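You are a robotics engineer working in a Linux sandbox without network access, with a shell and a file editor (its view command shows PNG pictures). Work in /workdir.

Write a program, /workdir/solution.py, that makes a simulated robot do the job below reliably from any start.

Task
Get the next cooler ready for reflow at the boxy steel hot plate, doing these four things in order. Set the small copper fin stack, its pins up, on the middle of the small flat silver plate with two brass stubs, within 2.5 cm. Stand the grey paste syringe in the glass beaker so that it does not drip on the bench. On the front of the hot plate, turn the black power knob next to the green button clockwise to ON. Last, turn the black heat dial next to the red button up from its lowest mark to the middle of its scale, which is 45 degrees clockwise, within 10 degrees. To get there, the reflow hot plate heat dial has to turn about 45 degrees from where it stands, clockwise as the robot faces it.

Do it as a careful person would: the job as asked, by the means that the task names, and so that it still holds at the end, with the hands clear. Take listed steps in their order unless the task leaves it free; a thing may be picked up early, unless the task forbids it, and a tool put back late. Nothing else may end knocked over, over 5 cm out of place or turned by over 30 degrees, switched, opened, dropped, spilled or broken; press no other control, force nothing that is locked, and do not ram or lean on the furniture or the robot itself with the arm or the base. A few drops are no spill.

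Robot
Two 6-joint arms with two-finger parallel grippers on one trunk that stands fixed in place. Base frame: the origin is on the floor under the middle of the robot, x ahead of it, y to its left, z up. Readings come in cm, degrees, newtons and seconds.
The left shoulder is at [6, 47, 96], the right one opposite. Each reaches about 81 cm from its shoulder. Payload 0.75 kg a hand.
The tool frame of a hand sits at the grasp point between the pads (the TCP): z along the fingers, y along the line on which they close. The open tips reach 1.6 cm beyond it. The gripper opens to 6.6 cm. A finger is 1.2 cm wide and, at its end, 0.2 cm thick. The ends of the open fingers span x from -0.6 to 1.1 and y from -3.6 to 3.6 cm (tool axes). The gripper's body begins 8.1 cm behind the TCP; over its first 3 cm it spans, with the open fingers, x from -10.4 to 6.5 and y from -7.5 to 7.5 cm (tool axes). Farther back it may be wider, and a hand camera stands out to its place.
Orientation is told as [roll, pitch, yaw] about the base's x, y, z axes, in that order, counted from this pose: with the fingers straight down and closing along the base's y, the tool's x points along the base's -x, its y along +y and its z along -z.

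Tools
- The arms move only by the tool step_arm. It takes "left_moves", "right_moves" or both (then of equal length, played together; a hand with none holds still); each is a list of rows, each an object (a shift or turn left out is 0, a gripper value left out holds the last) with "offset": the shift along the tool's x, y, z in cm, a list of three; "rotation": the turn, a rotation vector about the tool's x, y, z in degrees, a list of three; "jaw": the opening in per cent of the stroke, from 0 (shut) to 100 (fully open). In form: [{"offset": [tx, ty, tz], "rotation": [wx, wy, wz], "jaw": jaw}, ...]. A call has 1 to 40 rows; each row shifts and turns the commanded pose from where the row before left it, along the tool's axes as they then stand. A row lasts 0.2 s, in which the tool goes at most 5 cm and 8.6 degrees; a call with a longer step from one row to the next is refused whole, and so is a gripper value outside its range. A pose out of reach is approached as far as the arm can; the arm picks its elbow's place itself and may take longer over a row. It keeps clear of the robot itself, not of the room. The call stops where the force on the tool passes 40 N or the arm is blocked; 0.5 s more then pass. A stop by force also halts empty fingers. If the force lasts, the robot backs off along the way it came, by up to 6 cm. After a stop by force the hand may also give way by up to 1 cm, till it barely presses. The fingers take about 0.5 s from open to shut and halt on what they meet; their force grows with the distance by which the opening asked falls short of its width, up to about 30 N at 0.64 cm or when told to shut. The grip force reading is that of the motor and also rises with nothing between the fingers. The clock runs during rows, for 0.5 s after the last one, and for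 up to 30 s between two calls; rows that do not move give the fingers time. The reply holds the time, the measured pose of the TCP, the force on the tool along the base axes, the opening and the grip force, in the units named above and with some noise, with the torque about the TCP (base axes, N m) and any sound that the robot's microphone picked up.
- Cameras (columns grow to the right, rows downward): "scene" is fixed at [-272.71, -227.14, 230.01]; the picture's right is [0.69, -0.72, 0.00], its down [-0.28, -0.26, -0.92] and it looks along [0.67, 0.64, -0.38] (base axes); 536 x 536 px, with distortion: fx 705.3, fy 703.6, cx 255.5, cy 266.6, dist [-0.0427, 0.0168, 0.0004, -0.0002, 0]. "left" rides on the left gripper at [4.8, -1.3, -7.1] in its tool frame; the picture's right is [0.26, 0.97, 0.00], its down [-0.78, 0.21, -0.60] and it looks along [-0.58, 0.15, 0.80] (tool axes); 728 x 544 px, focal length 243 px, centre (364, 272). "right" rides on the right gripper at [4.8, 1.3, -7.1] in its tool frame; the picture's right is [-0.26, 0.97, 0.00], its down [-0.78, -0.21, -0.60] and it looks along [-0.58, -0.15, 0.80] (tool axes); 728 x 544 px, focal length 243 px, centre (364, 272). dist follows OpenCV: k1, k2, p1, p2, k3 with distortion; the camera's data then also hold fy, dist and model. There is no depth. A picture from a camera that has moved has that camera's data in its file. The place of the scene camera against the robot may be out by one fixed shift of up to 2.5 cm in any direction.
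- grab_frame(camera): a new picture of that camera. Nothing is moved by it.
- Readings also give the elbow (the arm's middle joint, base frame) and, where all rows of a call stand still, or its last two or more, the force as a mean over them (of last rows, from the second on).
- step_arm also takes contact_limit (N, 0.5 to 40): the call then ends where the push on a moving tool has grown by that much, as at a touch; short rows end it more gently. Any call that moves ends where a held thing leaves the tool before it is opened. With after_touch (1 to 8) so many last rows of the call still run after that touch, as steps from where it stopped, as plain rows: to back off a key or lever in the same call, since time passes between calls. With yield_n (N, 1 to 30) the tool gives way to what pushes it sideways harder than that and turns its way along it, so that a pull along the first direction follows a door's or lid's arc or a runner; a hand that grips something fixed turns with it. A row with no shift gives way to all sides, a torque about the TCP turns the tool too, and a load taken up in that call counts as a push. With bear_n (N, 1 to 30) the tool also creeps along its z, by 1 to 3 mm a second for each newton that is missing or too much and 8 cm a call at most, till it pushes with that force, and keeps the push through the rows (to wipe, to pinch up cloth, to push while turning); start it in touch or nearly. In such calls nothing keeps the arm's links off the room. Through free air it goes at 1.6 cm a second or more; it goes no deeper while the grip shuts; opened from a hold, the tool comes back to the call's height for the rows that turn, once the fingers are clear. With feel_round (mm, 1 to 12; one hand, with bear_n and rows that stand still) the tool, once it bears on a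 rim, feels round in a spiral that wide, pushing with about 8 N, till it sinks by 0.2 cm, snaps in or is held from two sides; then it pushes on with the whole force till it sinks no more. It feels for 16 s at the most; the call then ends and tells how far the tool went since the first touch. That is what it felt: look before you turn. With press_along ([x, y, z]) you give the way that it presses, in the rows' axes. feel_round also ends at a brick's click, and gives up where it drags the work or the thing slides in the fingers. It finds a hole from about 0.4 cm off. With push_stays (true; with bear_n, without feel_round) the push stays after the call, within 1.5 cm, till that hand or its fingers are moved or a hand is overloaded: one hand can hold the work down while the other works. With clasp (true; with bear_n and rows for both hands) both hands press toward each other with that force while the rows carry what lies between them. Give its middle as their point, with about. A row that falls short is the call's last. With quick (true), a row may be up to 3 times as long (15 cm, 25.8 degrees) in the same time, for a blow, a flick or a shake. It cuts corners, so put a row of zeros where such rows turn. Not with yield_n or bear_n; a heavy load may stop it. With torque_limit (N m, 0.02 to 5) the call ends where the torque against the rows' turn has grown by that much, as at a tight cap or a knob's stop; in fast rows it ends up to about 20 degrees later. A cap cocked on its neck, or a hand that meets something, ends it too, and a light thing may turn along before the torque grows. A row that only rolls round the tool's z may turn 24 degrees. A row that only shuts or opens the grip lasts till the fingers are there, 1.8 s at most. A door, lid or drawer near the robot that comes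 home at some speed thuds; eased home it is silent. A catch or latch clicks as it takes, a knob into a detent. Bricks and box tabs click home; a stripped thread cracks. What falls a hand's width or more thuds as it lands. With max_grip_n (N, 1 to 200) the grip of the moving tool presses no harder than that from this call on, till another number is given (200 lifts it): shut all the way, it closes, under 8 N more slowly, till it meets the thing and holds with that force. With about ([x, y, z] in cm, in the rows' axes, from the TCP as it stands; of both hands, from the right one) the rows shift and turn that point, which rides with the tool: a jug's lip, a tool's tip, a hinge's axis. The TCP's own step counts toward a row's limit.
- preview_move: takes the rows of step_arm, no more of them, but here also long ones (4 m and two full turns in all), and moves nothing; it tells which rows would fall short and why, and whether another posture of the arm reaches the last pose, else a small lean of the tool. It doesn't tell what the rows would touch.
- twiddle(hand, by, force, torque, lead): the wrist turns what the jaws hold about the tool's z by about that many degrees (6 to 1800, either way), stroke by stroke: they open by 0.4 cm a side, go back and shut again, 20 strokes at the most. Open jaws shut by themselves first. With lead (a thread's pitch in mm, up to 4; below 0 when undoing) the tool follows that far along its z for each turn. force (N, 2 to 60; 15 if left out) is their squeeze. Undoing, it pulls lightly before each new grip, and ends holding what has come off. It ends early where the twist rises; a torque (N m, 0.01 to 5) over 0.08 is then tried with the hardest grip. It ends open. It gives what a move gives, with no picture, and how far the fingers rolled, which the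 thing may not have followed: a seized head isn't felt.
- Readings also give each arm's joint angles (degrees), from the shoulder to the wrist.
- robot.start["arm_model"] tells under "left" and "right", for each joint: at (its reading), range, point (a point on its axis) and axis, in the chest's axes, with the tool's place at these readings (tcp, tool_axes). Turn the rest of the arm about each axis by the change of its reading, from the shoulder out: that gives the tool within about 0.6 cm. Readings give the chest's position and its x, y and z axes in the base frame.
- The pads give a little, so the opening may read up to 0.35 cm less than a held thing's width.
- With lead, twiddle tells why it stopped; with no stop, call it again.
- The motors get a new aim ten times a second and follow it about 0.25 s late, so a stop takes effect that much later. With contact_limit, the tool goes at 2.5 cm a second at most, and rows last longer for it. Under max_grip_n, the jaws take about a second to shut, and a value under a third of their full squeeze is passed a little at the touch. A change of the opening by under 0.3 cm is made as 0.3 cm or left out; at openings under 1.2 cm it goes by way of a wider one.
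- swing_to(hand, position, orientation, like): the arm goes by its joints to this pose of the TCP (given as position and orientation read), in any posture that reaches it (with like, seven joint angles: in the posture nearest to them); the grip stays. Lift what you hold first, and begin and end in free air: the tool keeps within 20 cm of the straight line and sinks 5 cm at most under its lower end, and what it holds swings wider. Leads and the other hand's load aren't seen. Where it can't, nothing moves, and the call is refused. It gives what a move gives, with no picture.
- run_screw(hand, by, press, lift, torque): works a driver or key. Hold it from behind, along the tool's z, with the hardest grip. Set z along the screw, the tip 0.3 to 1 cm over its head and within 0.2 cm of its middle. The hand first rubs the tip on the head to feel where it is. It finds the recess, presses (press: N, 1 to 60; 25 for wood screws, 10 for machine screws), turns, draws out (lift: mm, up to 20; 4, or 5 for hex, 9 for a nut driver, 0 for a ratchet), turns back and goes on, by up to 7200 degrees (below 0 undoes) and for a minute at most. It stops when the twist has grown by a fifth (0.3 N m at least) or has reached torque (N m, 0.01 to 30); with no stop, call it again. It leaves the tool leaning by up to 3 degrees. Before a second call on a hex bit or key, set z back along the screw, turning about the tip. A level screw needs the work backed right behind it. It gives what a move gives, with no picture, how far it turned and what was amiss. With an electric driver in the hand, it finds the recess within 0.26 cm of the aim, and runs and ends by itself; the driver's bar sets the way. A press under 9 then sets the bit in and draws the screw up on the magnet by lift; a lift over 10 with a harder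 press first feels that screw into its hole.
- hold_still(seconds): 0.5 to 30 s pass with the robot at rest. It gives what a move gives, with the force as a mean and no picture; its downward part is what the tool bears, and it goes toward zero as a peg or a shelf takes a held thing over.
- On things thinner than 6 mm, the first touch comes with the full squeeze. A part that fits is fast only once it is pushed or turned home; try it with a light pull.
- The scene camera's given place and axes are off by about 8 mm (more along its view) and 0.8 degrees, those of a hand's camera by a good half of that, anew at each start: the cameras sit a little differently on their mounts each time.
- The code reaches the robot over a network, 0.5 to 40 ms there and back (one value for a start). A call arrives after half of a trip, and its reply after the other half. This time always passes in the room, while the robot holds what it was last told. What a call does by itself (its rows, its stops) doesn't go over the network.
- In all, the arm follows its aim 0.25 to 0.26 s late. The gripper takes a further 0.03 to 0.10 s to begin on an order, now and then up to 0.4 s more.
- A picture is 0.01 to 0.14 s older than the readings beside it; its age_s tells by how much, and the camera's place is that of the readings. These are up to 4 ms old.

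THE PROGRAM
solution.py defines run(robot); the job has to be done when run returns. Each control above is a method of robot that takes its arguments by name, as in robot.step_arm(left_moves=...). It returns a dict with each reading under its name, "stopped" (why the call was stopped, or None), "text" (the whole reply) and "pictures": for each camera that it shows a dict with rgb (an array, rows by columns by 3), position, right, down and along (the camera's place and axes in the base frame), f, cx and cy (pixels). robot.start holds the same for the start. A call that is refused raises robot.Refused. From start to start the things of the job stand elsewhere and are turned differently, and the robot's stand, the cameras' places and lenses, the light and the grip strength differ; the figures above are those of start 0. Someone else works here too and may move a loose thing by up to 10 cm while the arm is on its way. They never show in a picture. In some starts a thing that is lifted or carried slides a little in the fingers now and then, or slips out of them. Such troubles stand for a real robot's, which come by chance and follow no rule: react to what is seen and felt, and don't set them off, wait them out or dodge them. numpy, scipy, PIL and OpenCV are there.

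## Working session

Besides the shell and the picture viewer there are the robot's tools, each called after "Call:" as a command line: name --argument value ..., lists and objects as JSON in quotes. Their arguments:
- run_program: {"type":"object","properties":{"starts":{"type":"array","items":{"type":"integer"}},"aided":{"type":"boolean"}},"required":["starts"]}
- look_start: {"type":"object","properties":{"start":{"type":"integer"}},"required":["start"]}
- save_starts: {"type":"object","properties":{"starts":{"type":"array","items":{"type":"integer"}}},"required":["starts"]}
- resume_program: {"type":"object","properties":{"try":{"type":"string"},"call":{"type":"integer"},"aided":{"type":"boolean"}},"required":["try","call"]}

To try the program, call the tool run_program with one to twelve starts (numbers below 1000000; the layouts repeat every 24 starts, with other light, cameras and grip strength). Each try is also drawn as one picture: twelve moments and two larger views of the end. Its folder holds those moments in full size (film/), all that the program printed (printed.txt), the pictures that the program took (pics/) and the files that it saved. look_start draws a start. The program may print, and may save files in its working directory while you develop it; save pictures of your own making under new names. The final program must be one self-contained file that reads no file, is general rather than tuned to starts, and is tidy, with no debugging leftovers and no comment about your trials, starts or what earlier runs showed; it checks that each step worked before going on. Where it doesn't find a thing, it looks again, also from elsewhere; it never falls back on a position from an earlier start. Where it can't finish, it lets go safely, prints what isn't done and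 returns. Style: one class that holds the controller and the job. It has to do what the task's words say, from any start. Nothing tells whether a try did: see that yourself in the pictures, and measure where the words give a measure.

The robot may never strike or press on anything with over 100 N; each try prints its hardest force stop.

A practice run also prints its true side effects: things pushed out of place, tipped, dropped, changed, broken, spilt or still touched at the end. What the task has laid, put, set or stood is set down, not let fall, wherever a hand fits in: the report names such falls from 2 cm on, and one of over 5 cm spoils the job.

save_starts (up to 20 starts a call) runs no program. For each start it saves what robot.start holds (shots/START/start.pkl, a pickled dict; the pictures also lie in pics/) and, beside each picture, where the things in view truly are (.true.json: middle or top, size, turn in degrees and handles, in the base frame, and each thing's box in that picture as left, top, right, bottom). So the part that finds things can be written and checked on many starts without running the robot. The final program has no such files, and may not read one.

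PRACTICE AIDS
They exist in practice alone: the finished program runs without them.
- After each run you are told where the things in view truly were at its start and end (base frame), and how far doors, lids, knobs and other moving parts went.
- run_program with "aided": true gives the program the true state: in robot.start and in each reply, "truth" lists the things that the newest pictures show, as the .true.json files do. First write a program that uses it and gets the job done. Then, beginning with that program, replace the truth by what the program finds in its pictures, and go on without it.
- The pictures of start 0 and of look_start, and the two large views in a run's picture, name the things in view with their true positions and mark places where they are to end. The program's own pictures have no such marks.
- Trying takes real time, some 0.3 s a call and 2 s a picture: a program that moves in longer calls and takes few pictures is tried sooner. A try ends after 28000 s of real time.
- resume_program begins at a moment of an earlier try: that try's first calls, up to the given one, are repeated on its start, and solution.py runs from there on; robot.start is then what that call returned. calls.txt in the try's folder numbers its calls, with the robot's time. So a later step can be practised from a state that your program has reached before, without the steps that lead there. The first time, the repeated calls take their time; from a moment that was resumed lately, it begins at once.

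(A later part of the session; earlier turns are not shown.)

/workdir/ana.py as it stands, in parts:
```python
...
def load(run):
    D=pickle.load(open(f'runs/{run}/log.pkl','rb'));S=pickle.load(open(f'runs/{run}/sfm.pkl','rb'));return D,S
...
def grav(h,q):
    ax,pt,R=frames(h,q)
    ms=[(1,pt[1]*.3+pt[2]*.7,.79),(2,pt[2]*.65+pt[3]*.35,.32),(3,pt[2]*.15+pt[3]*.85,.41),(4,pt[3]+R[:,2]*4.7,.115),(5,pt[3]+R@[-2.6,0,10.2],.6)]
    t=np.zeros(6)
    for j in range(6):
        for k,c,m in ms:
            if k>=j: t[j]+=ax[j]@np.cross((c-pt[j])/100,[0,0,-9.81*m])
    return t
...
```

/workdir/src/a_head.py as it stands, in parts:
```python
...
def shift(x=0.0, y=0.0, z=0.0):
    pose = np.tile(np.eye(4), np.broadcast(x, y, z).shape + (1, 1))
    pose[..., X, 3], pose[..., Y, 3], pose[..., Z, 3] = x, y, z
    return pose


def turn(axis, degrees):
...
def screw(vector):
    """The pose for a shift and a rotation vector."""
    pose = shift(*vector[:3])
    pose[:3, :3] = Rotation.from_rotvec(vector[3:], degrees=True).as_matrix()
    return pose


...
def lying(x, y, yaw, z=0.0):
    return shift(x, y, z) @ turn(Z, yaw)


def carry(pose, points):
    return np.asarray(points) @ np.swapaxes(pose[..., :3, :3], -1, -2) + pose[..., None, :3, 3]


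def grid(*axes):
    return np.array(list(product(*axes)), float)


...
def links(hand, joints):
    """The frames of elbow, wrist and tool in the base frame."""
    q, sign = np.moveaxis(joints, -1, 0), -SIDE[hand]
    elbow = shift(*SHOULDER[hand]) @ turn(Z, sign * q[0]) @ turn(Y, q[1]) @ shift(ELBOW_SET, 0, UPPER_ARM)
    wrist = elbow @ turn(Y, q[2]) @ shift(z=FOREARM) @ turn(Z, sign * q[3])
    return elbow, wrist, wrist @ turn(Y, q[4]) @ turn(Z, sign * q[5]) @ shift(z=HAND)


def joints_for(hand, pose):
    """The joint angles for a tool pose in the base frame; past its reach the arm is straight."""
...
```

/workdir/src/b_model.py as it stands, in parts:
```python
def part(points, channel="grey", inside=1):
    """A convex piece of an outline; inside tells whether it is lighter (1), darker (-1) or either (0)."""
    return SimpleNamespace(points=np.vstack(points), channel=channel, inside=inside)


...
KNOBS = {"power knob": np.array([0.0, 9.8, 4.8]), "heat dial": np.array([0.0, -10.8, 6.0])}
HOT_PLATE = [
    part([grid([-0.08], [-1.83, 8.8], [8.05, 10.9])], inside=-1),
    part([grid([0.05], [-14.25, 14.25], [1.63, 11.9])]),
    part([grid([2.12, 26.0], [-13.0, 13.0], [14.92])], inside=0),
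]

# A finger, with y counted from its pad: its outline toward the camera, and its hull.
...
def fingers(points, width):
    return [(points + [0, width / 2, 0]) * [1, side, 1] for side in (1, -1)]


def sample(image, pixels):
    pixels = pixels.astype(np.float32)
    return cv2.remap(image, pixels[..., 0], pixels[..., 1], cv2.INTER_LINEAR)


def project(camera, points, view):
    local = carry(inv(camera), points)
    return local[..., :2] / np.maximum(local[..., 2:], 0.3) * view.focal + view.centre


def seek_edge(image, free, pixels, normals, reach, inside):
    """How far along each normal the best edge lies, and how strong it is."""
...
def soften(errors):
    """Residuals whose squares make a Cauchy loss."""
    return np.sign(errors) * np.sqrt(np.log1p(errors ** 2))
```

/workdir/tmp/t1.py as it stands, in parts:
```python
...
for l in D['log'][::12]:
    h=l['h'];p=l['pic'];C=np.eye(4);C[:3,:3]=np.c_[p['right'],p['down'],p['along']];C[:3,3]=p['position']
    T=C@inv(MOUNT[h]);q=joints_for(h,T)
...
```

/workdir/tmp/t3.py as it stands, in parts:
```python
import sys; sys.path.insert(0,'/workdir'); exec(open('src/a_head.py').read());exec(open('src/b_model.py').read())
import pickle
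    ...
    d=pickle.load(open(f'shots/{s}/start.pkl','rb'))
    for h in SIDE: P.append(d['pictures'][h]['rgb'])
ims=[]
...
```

View /workdir/tmp/a.png

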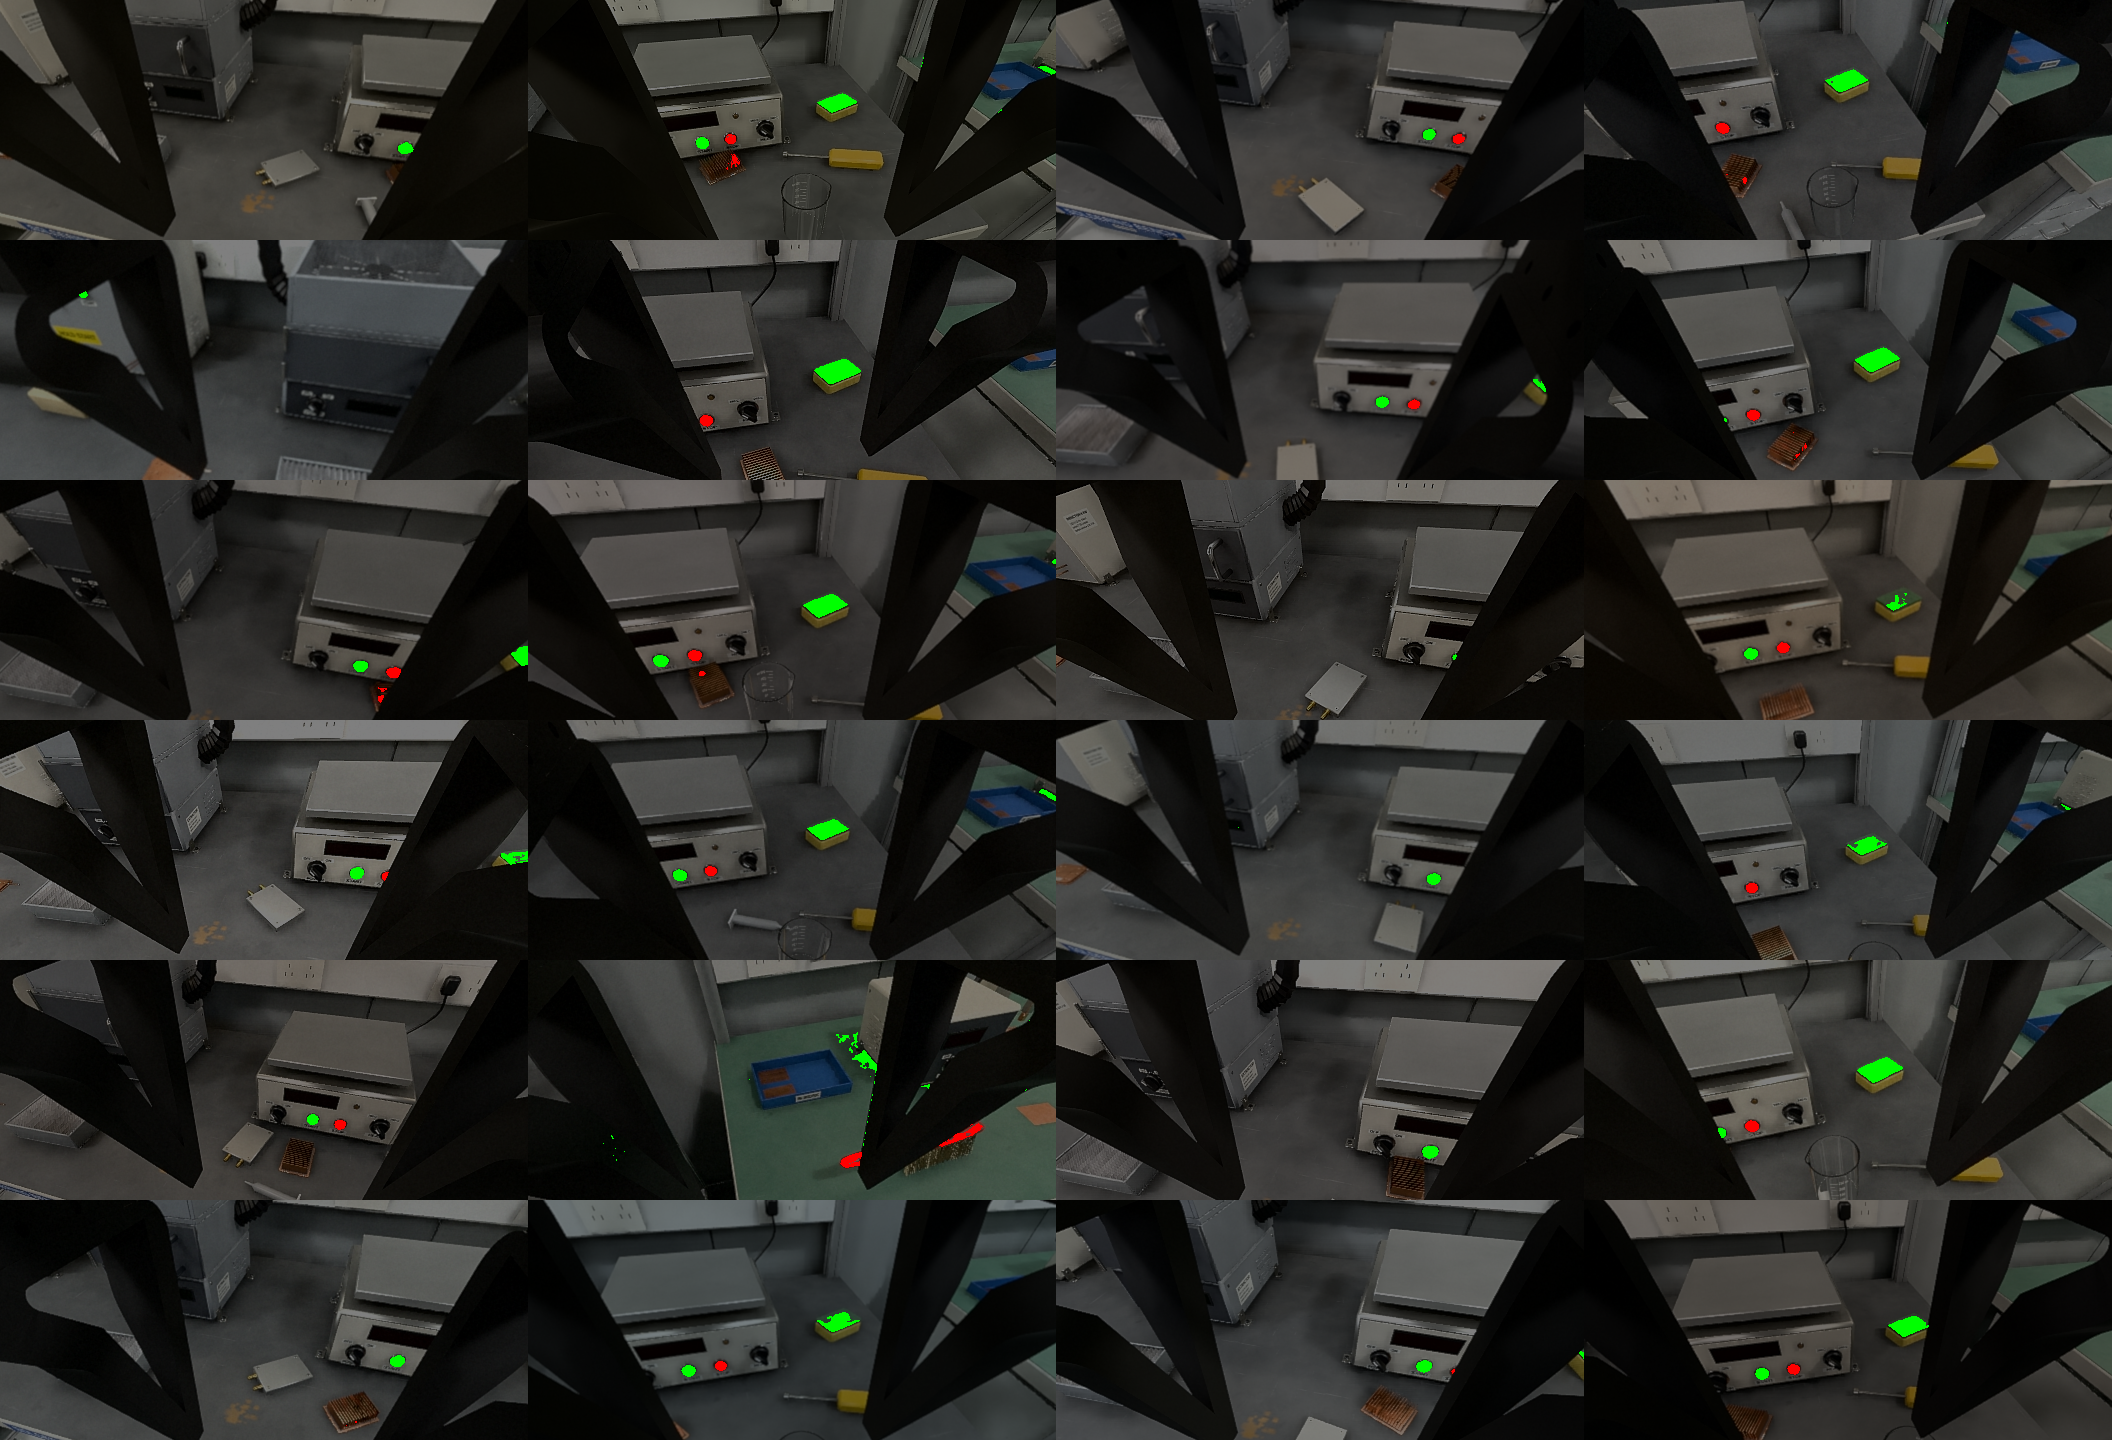

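```bash
cd /workdir; cat > src/c_calib.py <<'EOF'

class Trouble(Exception):
    """A step of the job cannot be finished."""


class Job:
    def __init__(self, robot):
        self.robot = robot
        self.reading = dict(robot.start)
        self.views = []
        self.mount = {hand: inv(self.read_pose(hand)) @ self.read_camera(robot.start["pictures"][hand])
                      for hand in SIDE}
        self.errors = {hand: np.zeros(12) for hand in SIDE}
        self.finger_marks = {}
        self.stand = np.zeros(4)
        self.play = {hand: np.zeros(6) for hand in SIDE}
        self.held = {hand: None for hand in SIDE}
        self.places = {}

    # Readings

    def read_pose(self, hand):
        roll, pitch, yaw = self.reading[f"{hand}_orientation"]
        return shift(*self.reading[f"{hand}_position"]) @ turn(Z, yaw) @ turn(Y, pitch) @ turn(X, roll) @ DOWN

    @staticmethod
    def read_camera(picture):
        pose = shift(*picture["position"])
        pose[:3, :3] = np.column_stack([picture["right"], picture["down"], picture["along"]])
        return pose

    def joints(self, hand):
        return joints_for(hand, self.read_pose(hand))

    def width(self, hand):
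        return self.reading[f"{hand}_grip_width"]

    @property
    def bench(self):
        x, y, z, yaw = self.stand
        return lying(x, y, yaw, z)

    def tool(self, hand, joints=None):
        """Where the tool truly is in the bench frame at these joint readings, or at the present ones."""
        joints = self.joints(hand) if joints is None else joints
        return inv(self.bench) @ links(hand, joints + self.errors[hand][:6])[2]

    def aim_for(self, hand, pose):
        """The joint readings at which the tool truly has this pose."""
        return joints_for(hand, self.bench @ pose) - self.errors[hand][:6]

    def lens(self, hand):
        return self.mount[hand] @ screw(self.errors[hand][6:])

    def camera(self, view):
        return self.tool(view.hand, view.joints) @ self.lens(view.hand)

    # Pictures and calibration

    def snap(self, hand):
        picture = self.robot.grab_frame(camera=hand)["pictures"][hand]
        colour = cv2.GaussianBlur(np.asarray(picture["rgb"], np.float32), (0, 0), 0.7)
        view = SimpleNamespace(
            hand=hand, joints=self.joints(hand), width=self.width(hand), load=self.held[hand], colour=colour,
            focal=picture["f"], centre=np.array([picture["cx"], picture["cy"]]) - 0.5,
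            grey=np.log(colour.mean(axis=2) + 25.0), marks=np.zeros((0, 6)))
        self.mask(view)
        self.views.append(view)
        return view

    def mask(self, view):
        """Marks the pixels that the fingers and their load leave free."""
        hidden = np.zeros(view.grey.shape, np.uint8)
        for points in fingers(FINGER, view.width) + ([] if view.load is None else [view.load]):
            outline = cv2.convexHull(project(self.lens(view.hand), points, view).astype(np.int32))
            cv2.fillConvexPoly(hidden, outline, 1)
        view.free = 1.0 - cv2.dilate(hidden, np.ones((9, 9), np.uint8)).astype(np.float32)

    def find_buttons(self, view):
        """The pixels of the green and the red button and the bench origin that they imply, or None."""
        red, green, blue = np.moveaxis(view.colour, 2, 0)
        camera = self.bench @ self.camera(view)
        blobs = []
        for tinted in (green - np.maximum(red, blue) > 0.2 * (green + 25), red - np.maximum(green, blue) > 0.5 * (red + 25)):
            _, _, stats, centres = cv2.connectedComponentsWithStats(tinted.astype(np.uint8))
            blobs.append([(centre, area) for centre, (_, _, w, h, area) in zip(centres[1:], stats[1:])
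                          if area > 25 and area > 0.55 * w * h and max(w, h) < 2.2 * min(w, h)])
        best, least = None, 1.0
        for pair in product(*blobs):
            pixels, areas = (np.array(values) for values in zip(*pair))
            rays = np.c_[(pixels - view.centre) / view.focal, np.ones(2)] @ camera[:3, :3].T
            depths = np.linalg.lstsq((rays * [[1], [-1]]).T, GREEN - RED, rcond=None)[0]
            depth = depths.mean()
            if not 10 < depth < 80:
                continue
            sizes = np.sqrt(areas * 4 / np.pi / norm(rays, axis=1)) * depth / view.focal / BUTTON_WIDTH
            misfit = norm(depths[0] * rays[0] - depths[1] * rays[1] - GREEN + RED) / 1.5 + abs(np.log(sizes / 0.85)).max()
            if misfit < least:
                best, least = (pixels, camera[:3, 3] + depth * rays[0] - GREEN), misfit
        return best

    def mark_fingers(self, hand):
        """Fits the camera's place on the hand to the outline of the open fingers."""
        views = [view for view in self.views if view.hand == hand]
        view = views[-1]
        image = np.clip(np.max([other.grey for other in views], axis=0), np.log(60), np.log(150))
        shares = np.linspace(0.12, 0.88, 8)[:, None]
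        points, normals = [], []
        for corners in fingers(FINGER_EDGE, view.width):
            pixels = project(self.mount[hand], corners, view)
            for i in range(3):
                normal = (pixels[i + 1] - pixels[i])[::-1] * [-1, 1]
                points += list(corners[i] + shares * (corners[i + 1] - corners[i]))
                normals += [normal / norm(normal) * np.sign(normal @ (pixels[i] - pixels.mean(axis=0)))] * len(shares)
        points, normals = np.array(points), np.array(normals)
        tries = grid(*[np.arange(-1.5, 1.6, 0.2)] * 3)
        pixels = project(self.mount[hand] @ shift(*tries.T), points, view)
        contrast = np.clip(sample(image, pixels + 4 * normals) - sample(image, pixels - 4 * normals), -0.4, 0.4)
        self.errors[hand][6:9] = tries[np.argmax(contrast.sum(axis=1) - 0.1 * (tries ** 2).sum(axis=1))]
        for reach in (10, 6, 4, 3):
            pixels = project(self.lens(hand), points, view)
            offset, strength, _ = seek_edge(image, np.ones_like(image), pixels, normals, reach, -1)
            self.finger_marks[hand] = np.c_[points, normals, (pixels * normals).sum(axis=1) + offset][strength > 0.06]
            self.adjust(reach / 3)
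        for other in views:
            self.mask(other)

    def trace(self, view, parts, pose, reach):
        """Seeks the outline of a thing in a view.

        Gives for each free outline point a mark (the point in the thing's frame, the edge's normal
        in the picture and its level along that normal), how far off the edge lay, and its strength.
        """
        camera = inv(pose) @ self.camera(view)
        shapes = [(piece, project(camera, piece.points, view).astype(np.float32)) for piece in parts
                  if carry(inv(camera), piece.points)[:, Z].min() > 1.0]
        found = [np.zeros((0, 8))]
        for piece, pixels in shapes:
            ring = cv2.convexHull(pixels, returnPoints=False).ravel()
            starts, ends = pixels[ring], pixels[np.roll(ring, -1)]
            lengths = norm(ends - starts, axis=1)
            run = np.r_[0, np.cumsum(lengths)]
            count = int(np.clip(run[-1] / 4, 8, 70))
            marks = (np.arange(count) + 0.5) * run[-1] / count
            edge = np.searchsorted(run, marks) - 1
            share = ((marks - run[edge]) / lengths[edge])[:, None]
            points = piece.points[ring[edge]] * (1 - share) + piece.points[np.roll(ring, -1)[edge]] * share
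            normals = (ends - starts)[edge, ::-1] * [1, -1] / lengths[edge, None]
            spots = project(camera, points, view)
            offset, strength, seen = seek_edge(getattr(view, piece.channel), view.free, spots, normals, reach, piece.inside)
            marks = np.c_[points, normals, (spots * normals).sum(axis=1) + offset, offset, strength]
            found.append(marks[seen])
        return np.vstack(found)

    def adjust(self, scale):
        """Fits the joint offsets, the camera mounts and the bench frame to all marks."""
        groups = []
        for hand in SIDE:
            views = [view for view in self.views if view.hand == hand]
            if views:
                groups.append((hand, views[0], np.array([view.joints for view in views]),
                               np.repeat(np.arange(len(views)), [len(view.marks) for view in views]),
                               np.vstack([view.marks for view in views])))
        before = self.stand.copy()

        def misses(cameras, marks, view):
            pixels = project(cameras, marks[:, None, :3], view)[:, 0]
            return (pixels * marks[:, 3:5]).sum(axis=1) - marks[:, 5]

        def residuals(values):
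            self.errors, self.stand = {"left": values[:12], "right": values[12:24]}, values[24:]
            errors = []
            for hand, view, joints, owners, marks in groups:
                errors.append(misses((self.tool(hand, joints) @ self.lens(hand))[owners], marks, view))
                if hand in self.finger_marks:
                    errors.append(misses(self.lens(hand), self.finger_marks[hand], view))
            return np.r_[soften(np.concatenate(errors) / scale), values[:24] / np.tile(ARM_DOUBT, 2),
                         (values[24:27] - before[:3]) / 30.0, values[27] / 5.0]

        residuals(least_squares(residuals, np.r_[self.errors["left"], self.errors["right"], self.stand],
                                method="lm", x_scale=1.0, ftol=1e-4, max_nfev=600).x)

    def align(self, views, reaches):
        """Refines the calibration with the edges of the hot plate in these views."""
        for reach in reaches:
            for view in views:
                marks = self.trace(view, HOT_PLATE, np.eye(4), reach)
                view.marks = marks[marks[:, 7] > 0.06, :6]
            self.adjust(max(reach / 4, 0.6))

    def calibrate(self):
        sightings = [(view, self.find_buttons(view)) for view in self.views]
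        sightings = [(view, found) for view, found in sightings if found]
        self.stand[:3] = np.median([found[1] for _, found in sightings], axis=0)
        for hand in SIDE:
            self.mark_fingers(hand)
        for view, (pixels, _) in sightings:
            view.marks = np.tile(np.c_[np.repeat([GREEN, RED], 2, axis=0), np.tile(np.eye(2), (2, 1)), pixels.ravel()], (4, 1))
        for scale in (20.0, 5.0, 2.0):
            self.adjust(scale)
        self.align(self.views, (10, 7, 5, 3, 2))

EOF
cat > off.py <<'EOF'
import sys,pickle,time,glob; sys.path.insert(0,'/workdir')
SRC=''.join(open(f).read() for f in sorted(glob.glob('/workdir/src/*.py')))
exec(SRC)
class Fake:
    def __init__(s,start): s.start=start
    def grab_frame(s,camera): return {'pictures':{camera:s.pic}}
def feed(j,l):
    j.robot.pic=l['pic'];j.reading.update(l['read']);return j.snap(l['h'])
def draw(j,v,things,reach=2):
    im=(255*(np.clip(v.colour[:,:,::-1],0,255)/255)**.8).astype('u1');im[v.free<.5,0]=90
    for parts,pose in things:
        m=j.trace(v,parts,pose,reach)
        for p,r in zip(project(inv(pose)@j.camera(v),m[:,:3],v),m): 
            if 0<=p[0]<727 and 0<=p[1]<543: im[int(round(p[1])),int(round(p[0]))]=(0,255,0) if r[7]>.06 and abs(r[6])<1.2 else (0,0,255)
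    return np.ascontiguousarray(im[::-1,::-1])
EOF
cat > tmp/t4.py <<'EOF'
exec(open('/workdir/off.py').read())
import ana,kin
rng=np.random.default_rng(int(sys.argv[1]));N=int(sys.argv[2])
for s in (5,7,13):
    D=pickle.load(open(f'runs/004_start{s}/log.pkl','rb'));S=pickle.load(open(f'runs/004_start{s}/sfm2.pkl','rb'))
    def mk(idx):
        j=Job(Fake(D['start']))
        for i in idx: feed(j,D['log'][i])
        t=time.time();j.calibrate();return j,time.time()-t
    ja,t=mk(range(72))
    b=[ja.find_buttons(v) for v in ja.views]
    e=np.array([np.r_[(f[0]-project(ja.camera(v),[GREEN,RED],v)).ravel(),f[1]-ja.stand[:3]] for v,f in zip(ja.views,b) if f])
    print(s,'all',round(t,1),ja.stand.round(2),ja.errors['left'].round(2),ja.errors['right'].round(2),'buttons',len(e),np.median(abs(e),0).round(1),abs(e).max(0).round(1))
    print('  sfm',S['cal'][:6].round(2),S['cal'][12:18].round(2))
    good=[i for i in range(72) if b[i]]
    for rep in range(3):
        idx=sum([list(rng.choice([i for i in good if D['log'][i]['h']==h],N,replace=False)) for h in SIDE],[])
        j,t=mk(idx);E=[]
        for h in SIDE:
            for x,y in ((-25,0),(-8,0),(-15,15*SIDE[h]),(-20,-10*SIDE[h])):
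                T=lying(x,y,-40*SIDE[h],2)@turn(Y,-25)@DOWN;q=ja.aim_for(h,T)
                E.append(j.tool(h,q)[:3,3]-ja.tool(h,q)[:3,3])
        E=np.array(E);print('   sub',round(t,1),j.stand.round(2),'rms',np.sqrt((E**2).mean(0)).round(2),'max',abs(E).max(0).round(2))
    pickle.dump((ja.errors,ja.stand),open(f'tmp/cal{s}.pkl','wb'))
cv2.imwrite('tmp/a.png',np.hstack([draw(ja,ja.views[i],[(HOT_PLATE,np.eye(4))]) for i in (33,48)]))
EOF
python tmp/t4.py 0 6
```

```text
5 all 11.7 [57.67 -4.68 84.36  0.39] [ 0.28  0.46  0.32 -1.6   0.86  1.26 -0.3   0.45  0.71  0.08  0.4   0.12] [ 1.17  0.71 -0.05 -2.21 -0.89  0.92 -0.2  -0.06  0.73  0.3  -0.22  0.44] buttons 50 [1.2 1.3 1.2 1.2 0.7 0.4 0.5] [3.6 3.5 6.  3.4 4.6 2.1 3.2]
  sfm [ 0.11  0.42  0.22 -1.58  1.    1.47] [ 1.25  0.58 -0.01 -2.27 -1.03  1.29]
   sub 4.1 [57.61 -4.73 84.3   0.3 ] rms [0.05 0.05 0.18] max [0.08 0.09 0.27]
   sub 4.1 [57.75 -4.73 84.33  0.1 ] rms [0.04 0.07 0.03] max [0.09 0.12 0.04]
   sub 4.0 [57.74 -4.57 84.29  0.29] rms [0.04 0.06 0.02] max [0.08 0.08 0.04]
7 all 12.7 [62.76 -0.16 84.34 -0.14] [ 1.29  1.13 -0.92 -2.88  0.39  1.79 -0.01 -0.23  0.15 -0.17  0.42 -0.14] [ 1.58  0.79 -0.37 -4.89  0.05  2.81  0.17 -0.02 -0.05  0.06 -0.06  0.41] buttons 56 [1.2 1.  1.2 0.8 0.9 0.5 0.6] [3.  2.8 5.3 3.  3.7 2.1 2.1]
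  sfm [ 1.12  0.84 -0.94 -3.02  0.18  2.  ] [ 1.5   0.62 -0.64 -4.99  0.04  3.23]
   sub 4.2 [62.81 -0.11 84.5  -0.06] rms [0.07 0.1  0.05] max [0.12 0.17 0.07]
   sub 4.1 [62.75 -0.2  84.48 -0.2 ] rms [0.06 0.02 0.04] max [0.09 0.04 0.07]
   sub 3.6 [63.   -0.28 84.22 -0.12] rms [0.19 0.06 0.1 ] max [0.29 0.13 0.14]
13 all 13.2 [57.95 -5.13 84.34 -0.21] [ 0.9   0.89 -0.59 -1.86 -0.78 -0.87  0.12 -0.07  0.37  0.46  0.36 -0.17] [-0.6   0.59 -0.52  1.    0.6  -1.86 -0.22  0.21  0.69  0.28  0.42 -0.15] buttons 53 [1.1 1.1 1.3 1.  0.8 0.5 0.6] [2.4 3.  2.9 3.4 2.6 2.2 2.1]
  sfm [ 1.07  0.07 -0.39 -2.08 -0.92 -0.6 ] [-0.66 -0.4  -0.2   0.91  0.52 -2.16]
   sub 4.2 [58.11 -5.25 84.31 -0.39] rms [0.16 0.1  0.06] max [0.26 0.16 0.09]
   sub 3.7 [58.11 -5.58 84.21 -0.27] rms [0.27 0.22 0.16] max [0.48 0.29 0.27]
   sub 4.2 [57.61 -5.14 84.33 -0.29] rms [0.18 0.21 0.29] max [0.25 0.38 0.4 ]
```

```bash
cd /workdir; cat > tmp/t5.py <<'EOF'
exec(open('/workdir/off.py').read())
import kin,ana
Js=[]
for s in (5,7,13):
    D=pickle.load(open(f'runs/004_start{s}/log.pkl','rb'))
    j=Job(Fake(D['start']));j.errors,j.stand=pickle.load(open(f'tmp/cal{s}.pkl','rb'))
    for l in D['log']: feed(j,l)
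    for h in SIDE: j.mark_fingers(h)
    j.errors,j.stand=pickle.load(open(f'tmp/cal{s}.pkl','rb'))
    G=[]
    for h in SIDE:
        V=[v for v in j.views if v.hand==h];M=[];own=[];eid=[]
        for i,v in enumerate(V):
            for k,pc in enumerate(HOT_PLATE):
                m=j.trace(v,[pc],np.eye(4),2);m=m[m[:,7]>.06];lo,hi=pc.points.min(0),pc.points.max(0);ax=[a for a in range(3) if hi[a]>lo[a]]
                d=np.stack([abs(m[:,ax[0]]-lo[ax[0]]),abs(m[:,ax[0]]-hi[ax[0]]),abs(m[:,ax[1]]-lo[ax[1]]),abs(m[:,ax[1]]-hi[ax[1]])],1)
                M.append(m);own+=[i]*len(m);eid+=list(4*k+d.argmin(1))
        q=np.array([v.joints for v in V])
        G.append(dict(h=h,q=q,tau=np.array([ana.grav(h,x) for x in q]),M=np.vstack(M),own=np.array(own),eid=np.array(eid),mount=j.mount[h],fm=j.finger_marks[h]))
    Js.append((G,np.r_[j.errors['left'],j.errors['right'],j.stand]))
    del j,D
pickle.dump(Js,open('tmp/Js.pkl','wb'))
EOF
python tmp/t5.py; cat > tmp/t6.py <<'EOF'
exec(open('/workdir/off.py').read())
np.set_printoptions(linewidth=200,suppress=True)
Js=pickle.load(open('tmp/Js.pkl','rb'));view=SimpleNamespace(focal=243.1,centre=np.array([363.5,271.5]))
def res(x,flex,shape,raw=False):
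    out=[];pr=[];k=x[84:90]*flex;sh=x[90:126].reshape(12,3)*shape;ids=[]
    for n,(G,_) in enumerate(Js):
        v=x[28*n:28*n+28];B=lying(v[24],v[25],v[27],v[26]);pr.append(v[:24]/np.tile(ARM_DOUBT,2));pr.append([v[27]/5])
        for a,g in enumerate(G):
            e=v[12*a:12*a+12];L=g['mount']@screw(e[6:]);C=inv(B)@links(g['h'],g['q']+e[:6]+k*g['tau'])[2]@L
            m=g['M'];P=m[:,:3]+sh[g['eid']];Y=np.einsum('nij,ni->nj',C[g['own'],:3,:3],P-C[g['own'],:3,3])
            out.append(((Y[:,:2]/Y[:,2:]*243.1+view.centre)*m[:,3:5]).sum(1)-m[:,5]);ids.append(g['eid'])
            m=g['fm'];out.append((project(L,m[:,:3],view)*m[:,3:5]).sum(1)-m[:,5]);ids.append(np.full(len(m),12))
    if raw: return np.concatenate(out),np.concatenate(ids)
    return np.r_[soften(np.concatenate(out)/.6),np.concatenate(pr),x[84:90]/3,x[90:]/.1]
x0=np.r_[np.concatenate([j[1] for j in Js]),np.zeros(42)]
for flex,shape in((0,0),(1,0),(0,1),(1,1)):
    o=least_squares(res,x0,args=(flex,shape),method='lm',x_scale=1.,ftol=1e-4);r,i=res(o.x,flex,shape,1)
    print(flex,shape,round(o.cost),np.median(abs(r)).round(3),o.x[84:90].round(3),[o.x[28*n+24:28*n+28].round(2) for n in range(3)])
    print('   ',[(int((i==k).sum()),float(np.median(r[i==k]).round(2)),float(np.median(abs(r[i==k])).round(2))) for k in range(13)])
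    if shape: print(o.x[90:].reshape(12,3).round(2).T)
    if flex and shape: print(o.x[:84].reshape(3,28)[:,:24].reshape(6,12).round(2))
EOF
time python tmp/t6.py
```

```text
0 0 8651 0.457 [0. 0. 0. 0. 0. 0.] [array([57.67, -4.68, 84.37,  0.38]), array([62.76, -0.16, 84.34, -0.14]), array([57.95, -5.13, 84.35, -0.22])]
    [(615, 0.36, 0.48), (687, 0.44, 0.61), (2554, 1.04, 1.04), (2567, 0.02, 0.35), (1119, -0.21, 0.37), (1319, -0.08, 0.32), (4007, -0.3, 0.39), (3155, 0.92, 0.93), (3540, -0.0, 0.36), (2267, -0.44, 0.45), (1109, -0.08, 0.39), (1278, -0.19, 0.38), (288, 0.3, 0.33)]
1 0 8508 0.454 [ 0.    -0.002 -0.086  0.324  0.411 -0.132] [array([57.75, -4.69, 84.18,  0.4 ]), array([62.84, -0.18, 84.15, -0.15]), array([58.01, -5.14, 84.19, -0.28])]
    [(615, 0.36, 0.49), (687, 0.47, 0.61), (2554, 1.03, 1.03), (2567, 0.01, 0.34), (1119, -0.22, 0.37), (1319, -0.08, 0.31), (4007, -0.32, 0.4), (3155, 0.91, 0.92), (3540, 0.01, 0.36), (2267, -0.38, 0.4), (1109, -0.07, 0.39), (1278, -0.18, 0.36), (288, 0.09, 0.37)]
0 1 4748 0.288 [0. 0. 0. 0. 0. 0.] [array([57.82, -4.71, 84.91,  0.5 ]), array([62.9 , -0.16, 85.05,  0.01]), array([58.11, -5.19, 84.95, -0.07])]
    [(615, 0.03, 0.44), (687, 0.03, 0.41), (2554, 0.04, 0.4), (2567, 0.03, 0.32), (1119, -0.06, 0.28), (1319, -0.03, 0.26), (4007, -0.02, 0.26), (3155, 0.01, 0.28), (3540, -0.01, 0.21), (2267, -0.03, 0.27), (1109, -0.07, 0.33), (1278, -0.1, 0.33), (288, 0.31, 0.37)]
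[[ 0.06  0.14  0.    0.02 -0.01  0.09  0.03  0.08  0.02 -0.45  0.01  0.02]
 [ 0.03 -0.04  0.    0.04 -0.07  0.04 -0.05  0.04  0.01 -0.06 -0.04  0.1 ]
 [-0.02 -0.02  0.09 -0.09  0.01 -0.01 -0.14 -0.28 -0.08  0.33  0.14  0.05]]
1 1 4703 0.289 [ 0.    -0.003  0.025  0.156  0.128 -0.439] [array([57.91, -4.72, 84.76,  0.51]), array([62.99, -0.18, 84.9 ,  0.01]), array([58.19, -5.21, 84.8 , -0.08])]
    [(615, 0.03, 0.44), (687, 0.04, 0.4), (2554, 0.03, 0.39), (2567, 0.04, 0.33), (1119, -0.05, 0.29), (1319, -0.03, 0.26), (4007, -0.02, 0.27), (3155, 0.02, 0.29), (3540, -0.02, 0.22), (2267, -0.02, 0.26), (1109, -0.05, 0.31), (1278, -0.09, 0.33), (288, 0.2, 0.4)]
[[ 0.04  0.12  0.    0.02 -0.03  0.07  0.02  0.08  0.02 -0.37  0.01  0.01]
 [ 0.03 -0.03  0.01  0.03 -0.07  0.04 -0.06  0.04  0.01 -0.05 -0.05  0.1 ]
 [-0.02 -0.01  0.09 -0.09  0.01 -0.01 -0.15 -0.27 -0.07  0.31  0.15  0.05]]
[[ 0.22  0.17  0.27 -1.72  0.75  1.07 -0.31  0.39  0.78 -0.05  0.48  0.03]
 [ 1.12  0.37 -0.02 -2.34 -1.04  0.77 -0.18 -0.11  0.79  0.16 -0.37  0.51]
 [ 1.25  0.62 -0.84 -3.02  0.17  1.81  0.05 -0.26  0.25 -0.21  0.34 -0.07]
 [ 1.57  0.29 -0.29 -5.04 -0.1   2.68  0.2  -0.06  0.01 -0.02 -0.22  0.49]
 [ 0.87  0.49 -0.55 -1.95 -1.   -0.86  0.18 -0.11  0.47  0.41  0.27 -0.1 ]
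 [-0.7   0.13 -0.46  0.88  0.45 -2.   -0.18  0.17  0.74  0.2   0.26 -0.12]]
real	0m41.947s
user	0m40.958s
sys	0m1.928s
```

```bash
cd /workdir; python - <<'EOF'
s=open('src/b_model.py').read()
a=s.index('HOT_PLATE = [');b=s.index(']\n',s.index('inside=0),'))+2
s=s[:a]+'''HOT_PLATE = [
    part([grid([0.0], [-1.8, 8.78], [8.14, 10.81])], inside=-1),
    part([grid([0.09], [-14.3, 14.3], [1.5, 11.62])]),
    part([grid([2.14], [-13.0, 13.05], [14.87]), grid([26.0], [-13.0, 13.05], [15.08])], inside=0),
]
'''+s[b:]
open('src/b_model.py','w').write(s)
EOF
python tmp/t4.py 1 6 | grep -v sfm
cat > tmp/t7.py <<'EOF'
exec(open('/workdir/off.py').read())
rows=[]
for s,idx in((5,(3,17,33,48,60,66)),(7,(5,12,30,41,55,70)),(13,(2,20,28,39,52,64))):
    D=pickle.load(open(f'runs/004_start{s}/log.pkl','rb'))
    j=Job(Fake(D['start']));j.errors,j.stand=pickle.load(open(f'tmp/cal{s}.pkl','rb'))
    T={t['name']:t for t in D['start']['truth']};c=carry(inv(j.bench),[T['pasted fin stack']['centre']])[0]
    r1=[];r2=[]
    for i in idx:
        v=feed(j,D['log'][i]);p=project(j.camera(v),[c],v)[0]
        P=grid(np.arange(-28,-3,1.),np.arange(-25,25,1.),[0]);px=project(j.camera(v),P,v)[None];ok=sample(v.free,px)[0]>.99
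        b=np.median(sample(v.colour,px)[0][ok],0);col=v.colour/b
        d=norm(j.camera(v)[:3,3]-c);k=243*7/d
        M=np.array([[k/140,0,p[0]-k],[0,k/140,p[1]-k]]);w=lambda im:cv2.warpAffine(im,M,(280,280),flags=cv2.INTER_LINEAR|cv2.WARP_INVERSE_MAP)[::-1,::-1]
        r,g,bb=np.moveaxis(col,2,0);cop=(r-(g+bb)/2)/(r+.3)
        r1.append(np.clip(w(col)[:,:,::-1]*100,0,255));r2.append(np.clip(w(cop)*400+40,0,255)[...,None].repeat(3,2))
    rows+=[np.hstack(r1),np.hstack(r2)]
cv2.imwrite('tmp/a.png',cv2.resize(np.vstack(rows).astype('u1'),None,fx=.75,fy=.75,interpolation=cv2.INTER_AREA))
EOF
python tmp/t7.py
```

```text
5 all 8.1 [57.78 -4.72 84.82  0.46] [ 0.27  0.16  0.35 -1.71  0.8   1.22 -0.3   0.44  0.71  0.03  0.4   0.13] [ 1.16  0.33  0.05 -2.31 -0.96  0.71 -0.15 -0.09  0.72  0.23 -0.42  0.59] buttons 50 [1.3 1.  1.2 0.8 0.7 0.4 0.5] [3.9 3.  6.  2.7 4.5 2.2 3.1]
   sub 3.0 [57.91 -4.64 84.77  0.51] rms [0.06 0.02 0.01] max [0.09 0.03 0.02]
   sub 3.1 [57.92 -4.61 84.77  0.43] rms [0.05 0.03 0.04] max [0.09 0.04 0.05]
   sub 2.8 [57.88 -4.76 84.67  0.35] rms [0.08 0.05 0.07] max [0.11 0.07 0.1 ]
7 all 7.8 [62.84 -0.14 84.91  0.02] [ 1.28  0.61 -0.75 -2.99  0.28  1.81  0.01 -0.24  0.19 -0.17  0.4  -0.06] [ 1.64  0.28 -0.19 -5.01 -0.05  2.78  0.19 -0.03 -0.05  0.02 -0.15  0.43] buttons 56 [1.3 0.7 1.2 0.5 0.8 0.5 0.6] [3.1 2.5 5.4 2.6 3.7 2.1 2.1]
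   sub 3.5 [62.89 -0.15 84.97  0.03] rms [0.05 0.04 0.07] max [0.07 0.08 0.09]
   sub 2.3 [62.91 -0.14 84.77 -0.15] rms [0.05 0.09 0.03] max [0.11 0.14 0.05]
   sub 2.5 [62.95 -0.2  84.85  0.05] rms [0.06 0.03 0.05] max [0.09 0.04 0.06]
13 all 10.5 [58.05 -5.16 84.84 -0.06] [ 0.87  0.46 -0.46 -1.9  -0.87 -0.95  0.13 -0.09  0.4   0.4   0.36 -0.17] [-0.6   0.11 -0.37  0.9   0.5  -1.89 -0.23  0.21  0.67  0.27  0.39 -0.17] buttons 53 [1.1 0.9 1.2 0.8 0.8 0.4 0.6] [2.1 2.5 2.6 2.8 2.5 2.1 2.1]
   sub 4.0 [58.05 -5.1  84.7  -0.13] rms [0.03 0.08 0.11] max [0.06 0.11 0.16]
   sub 3.2 [58.18 -5.24 84.91 -0.12] rms [0.06 0.03 0.01] max [0.11 0.05 0.02]
   sub 3.7 [57.97 -5.31 84.72 -0.44] rms [0.09 0.09 0.25] max [0.17 0.16 0.39]
```

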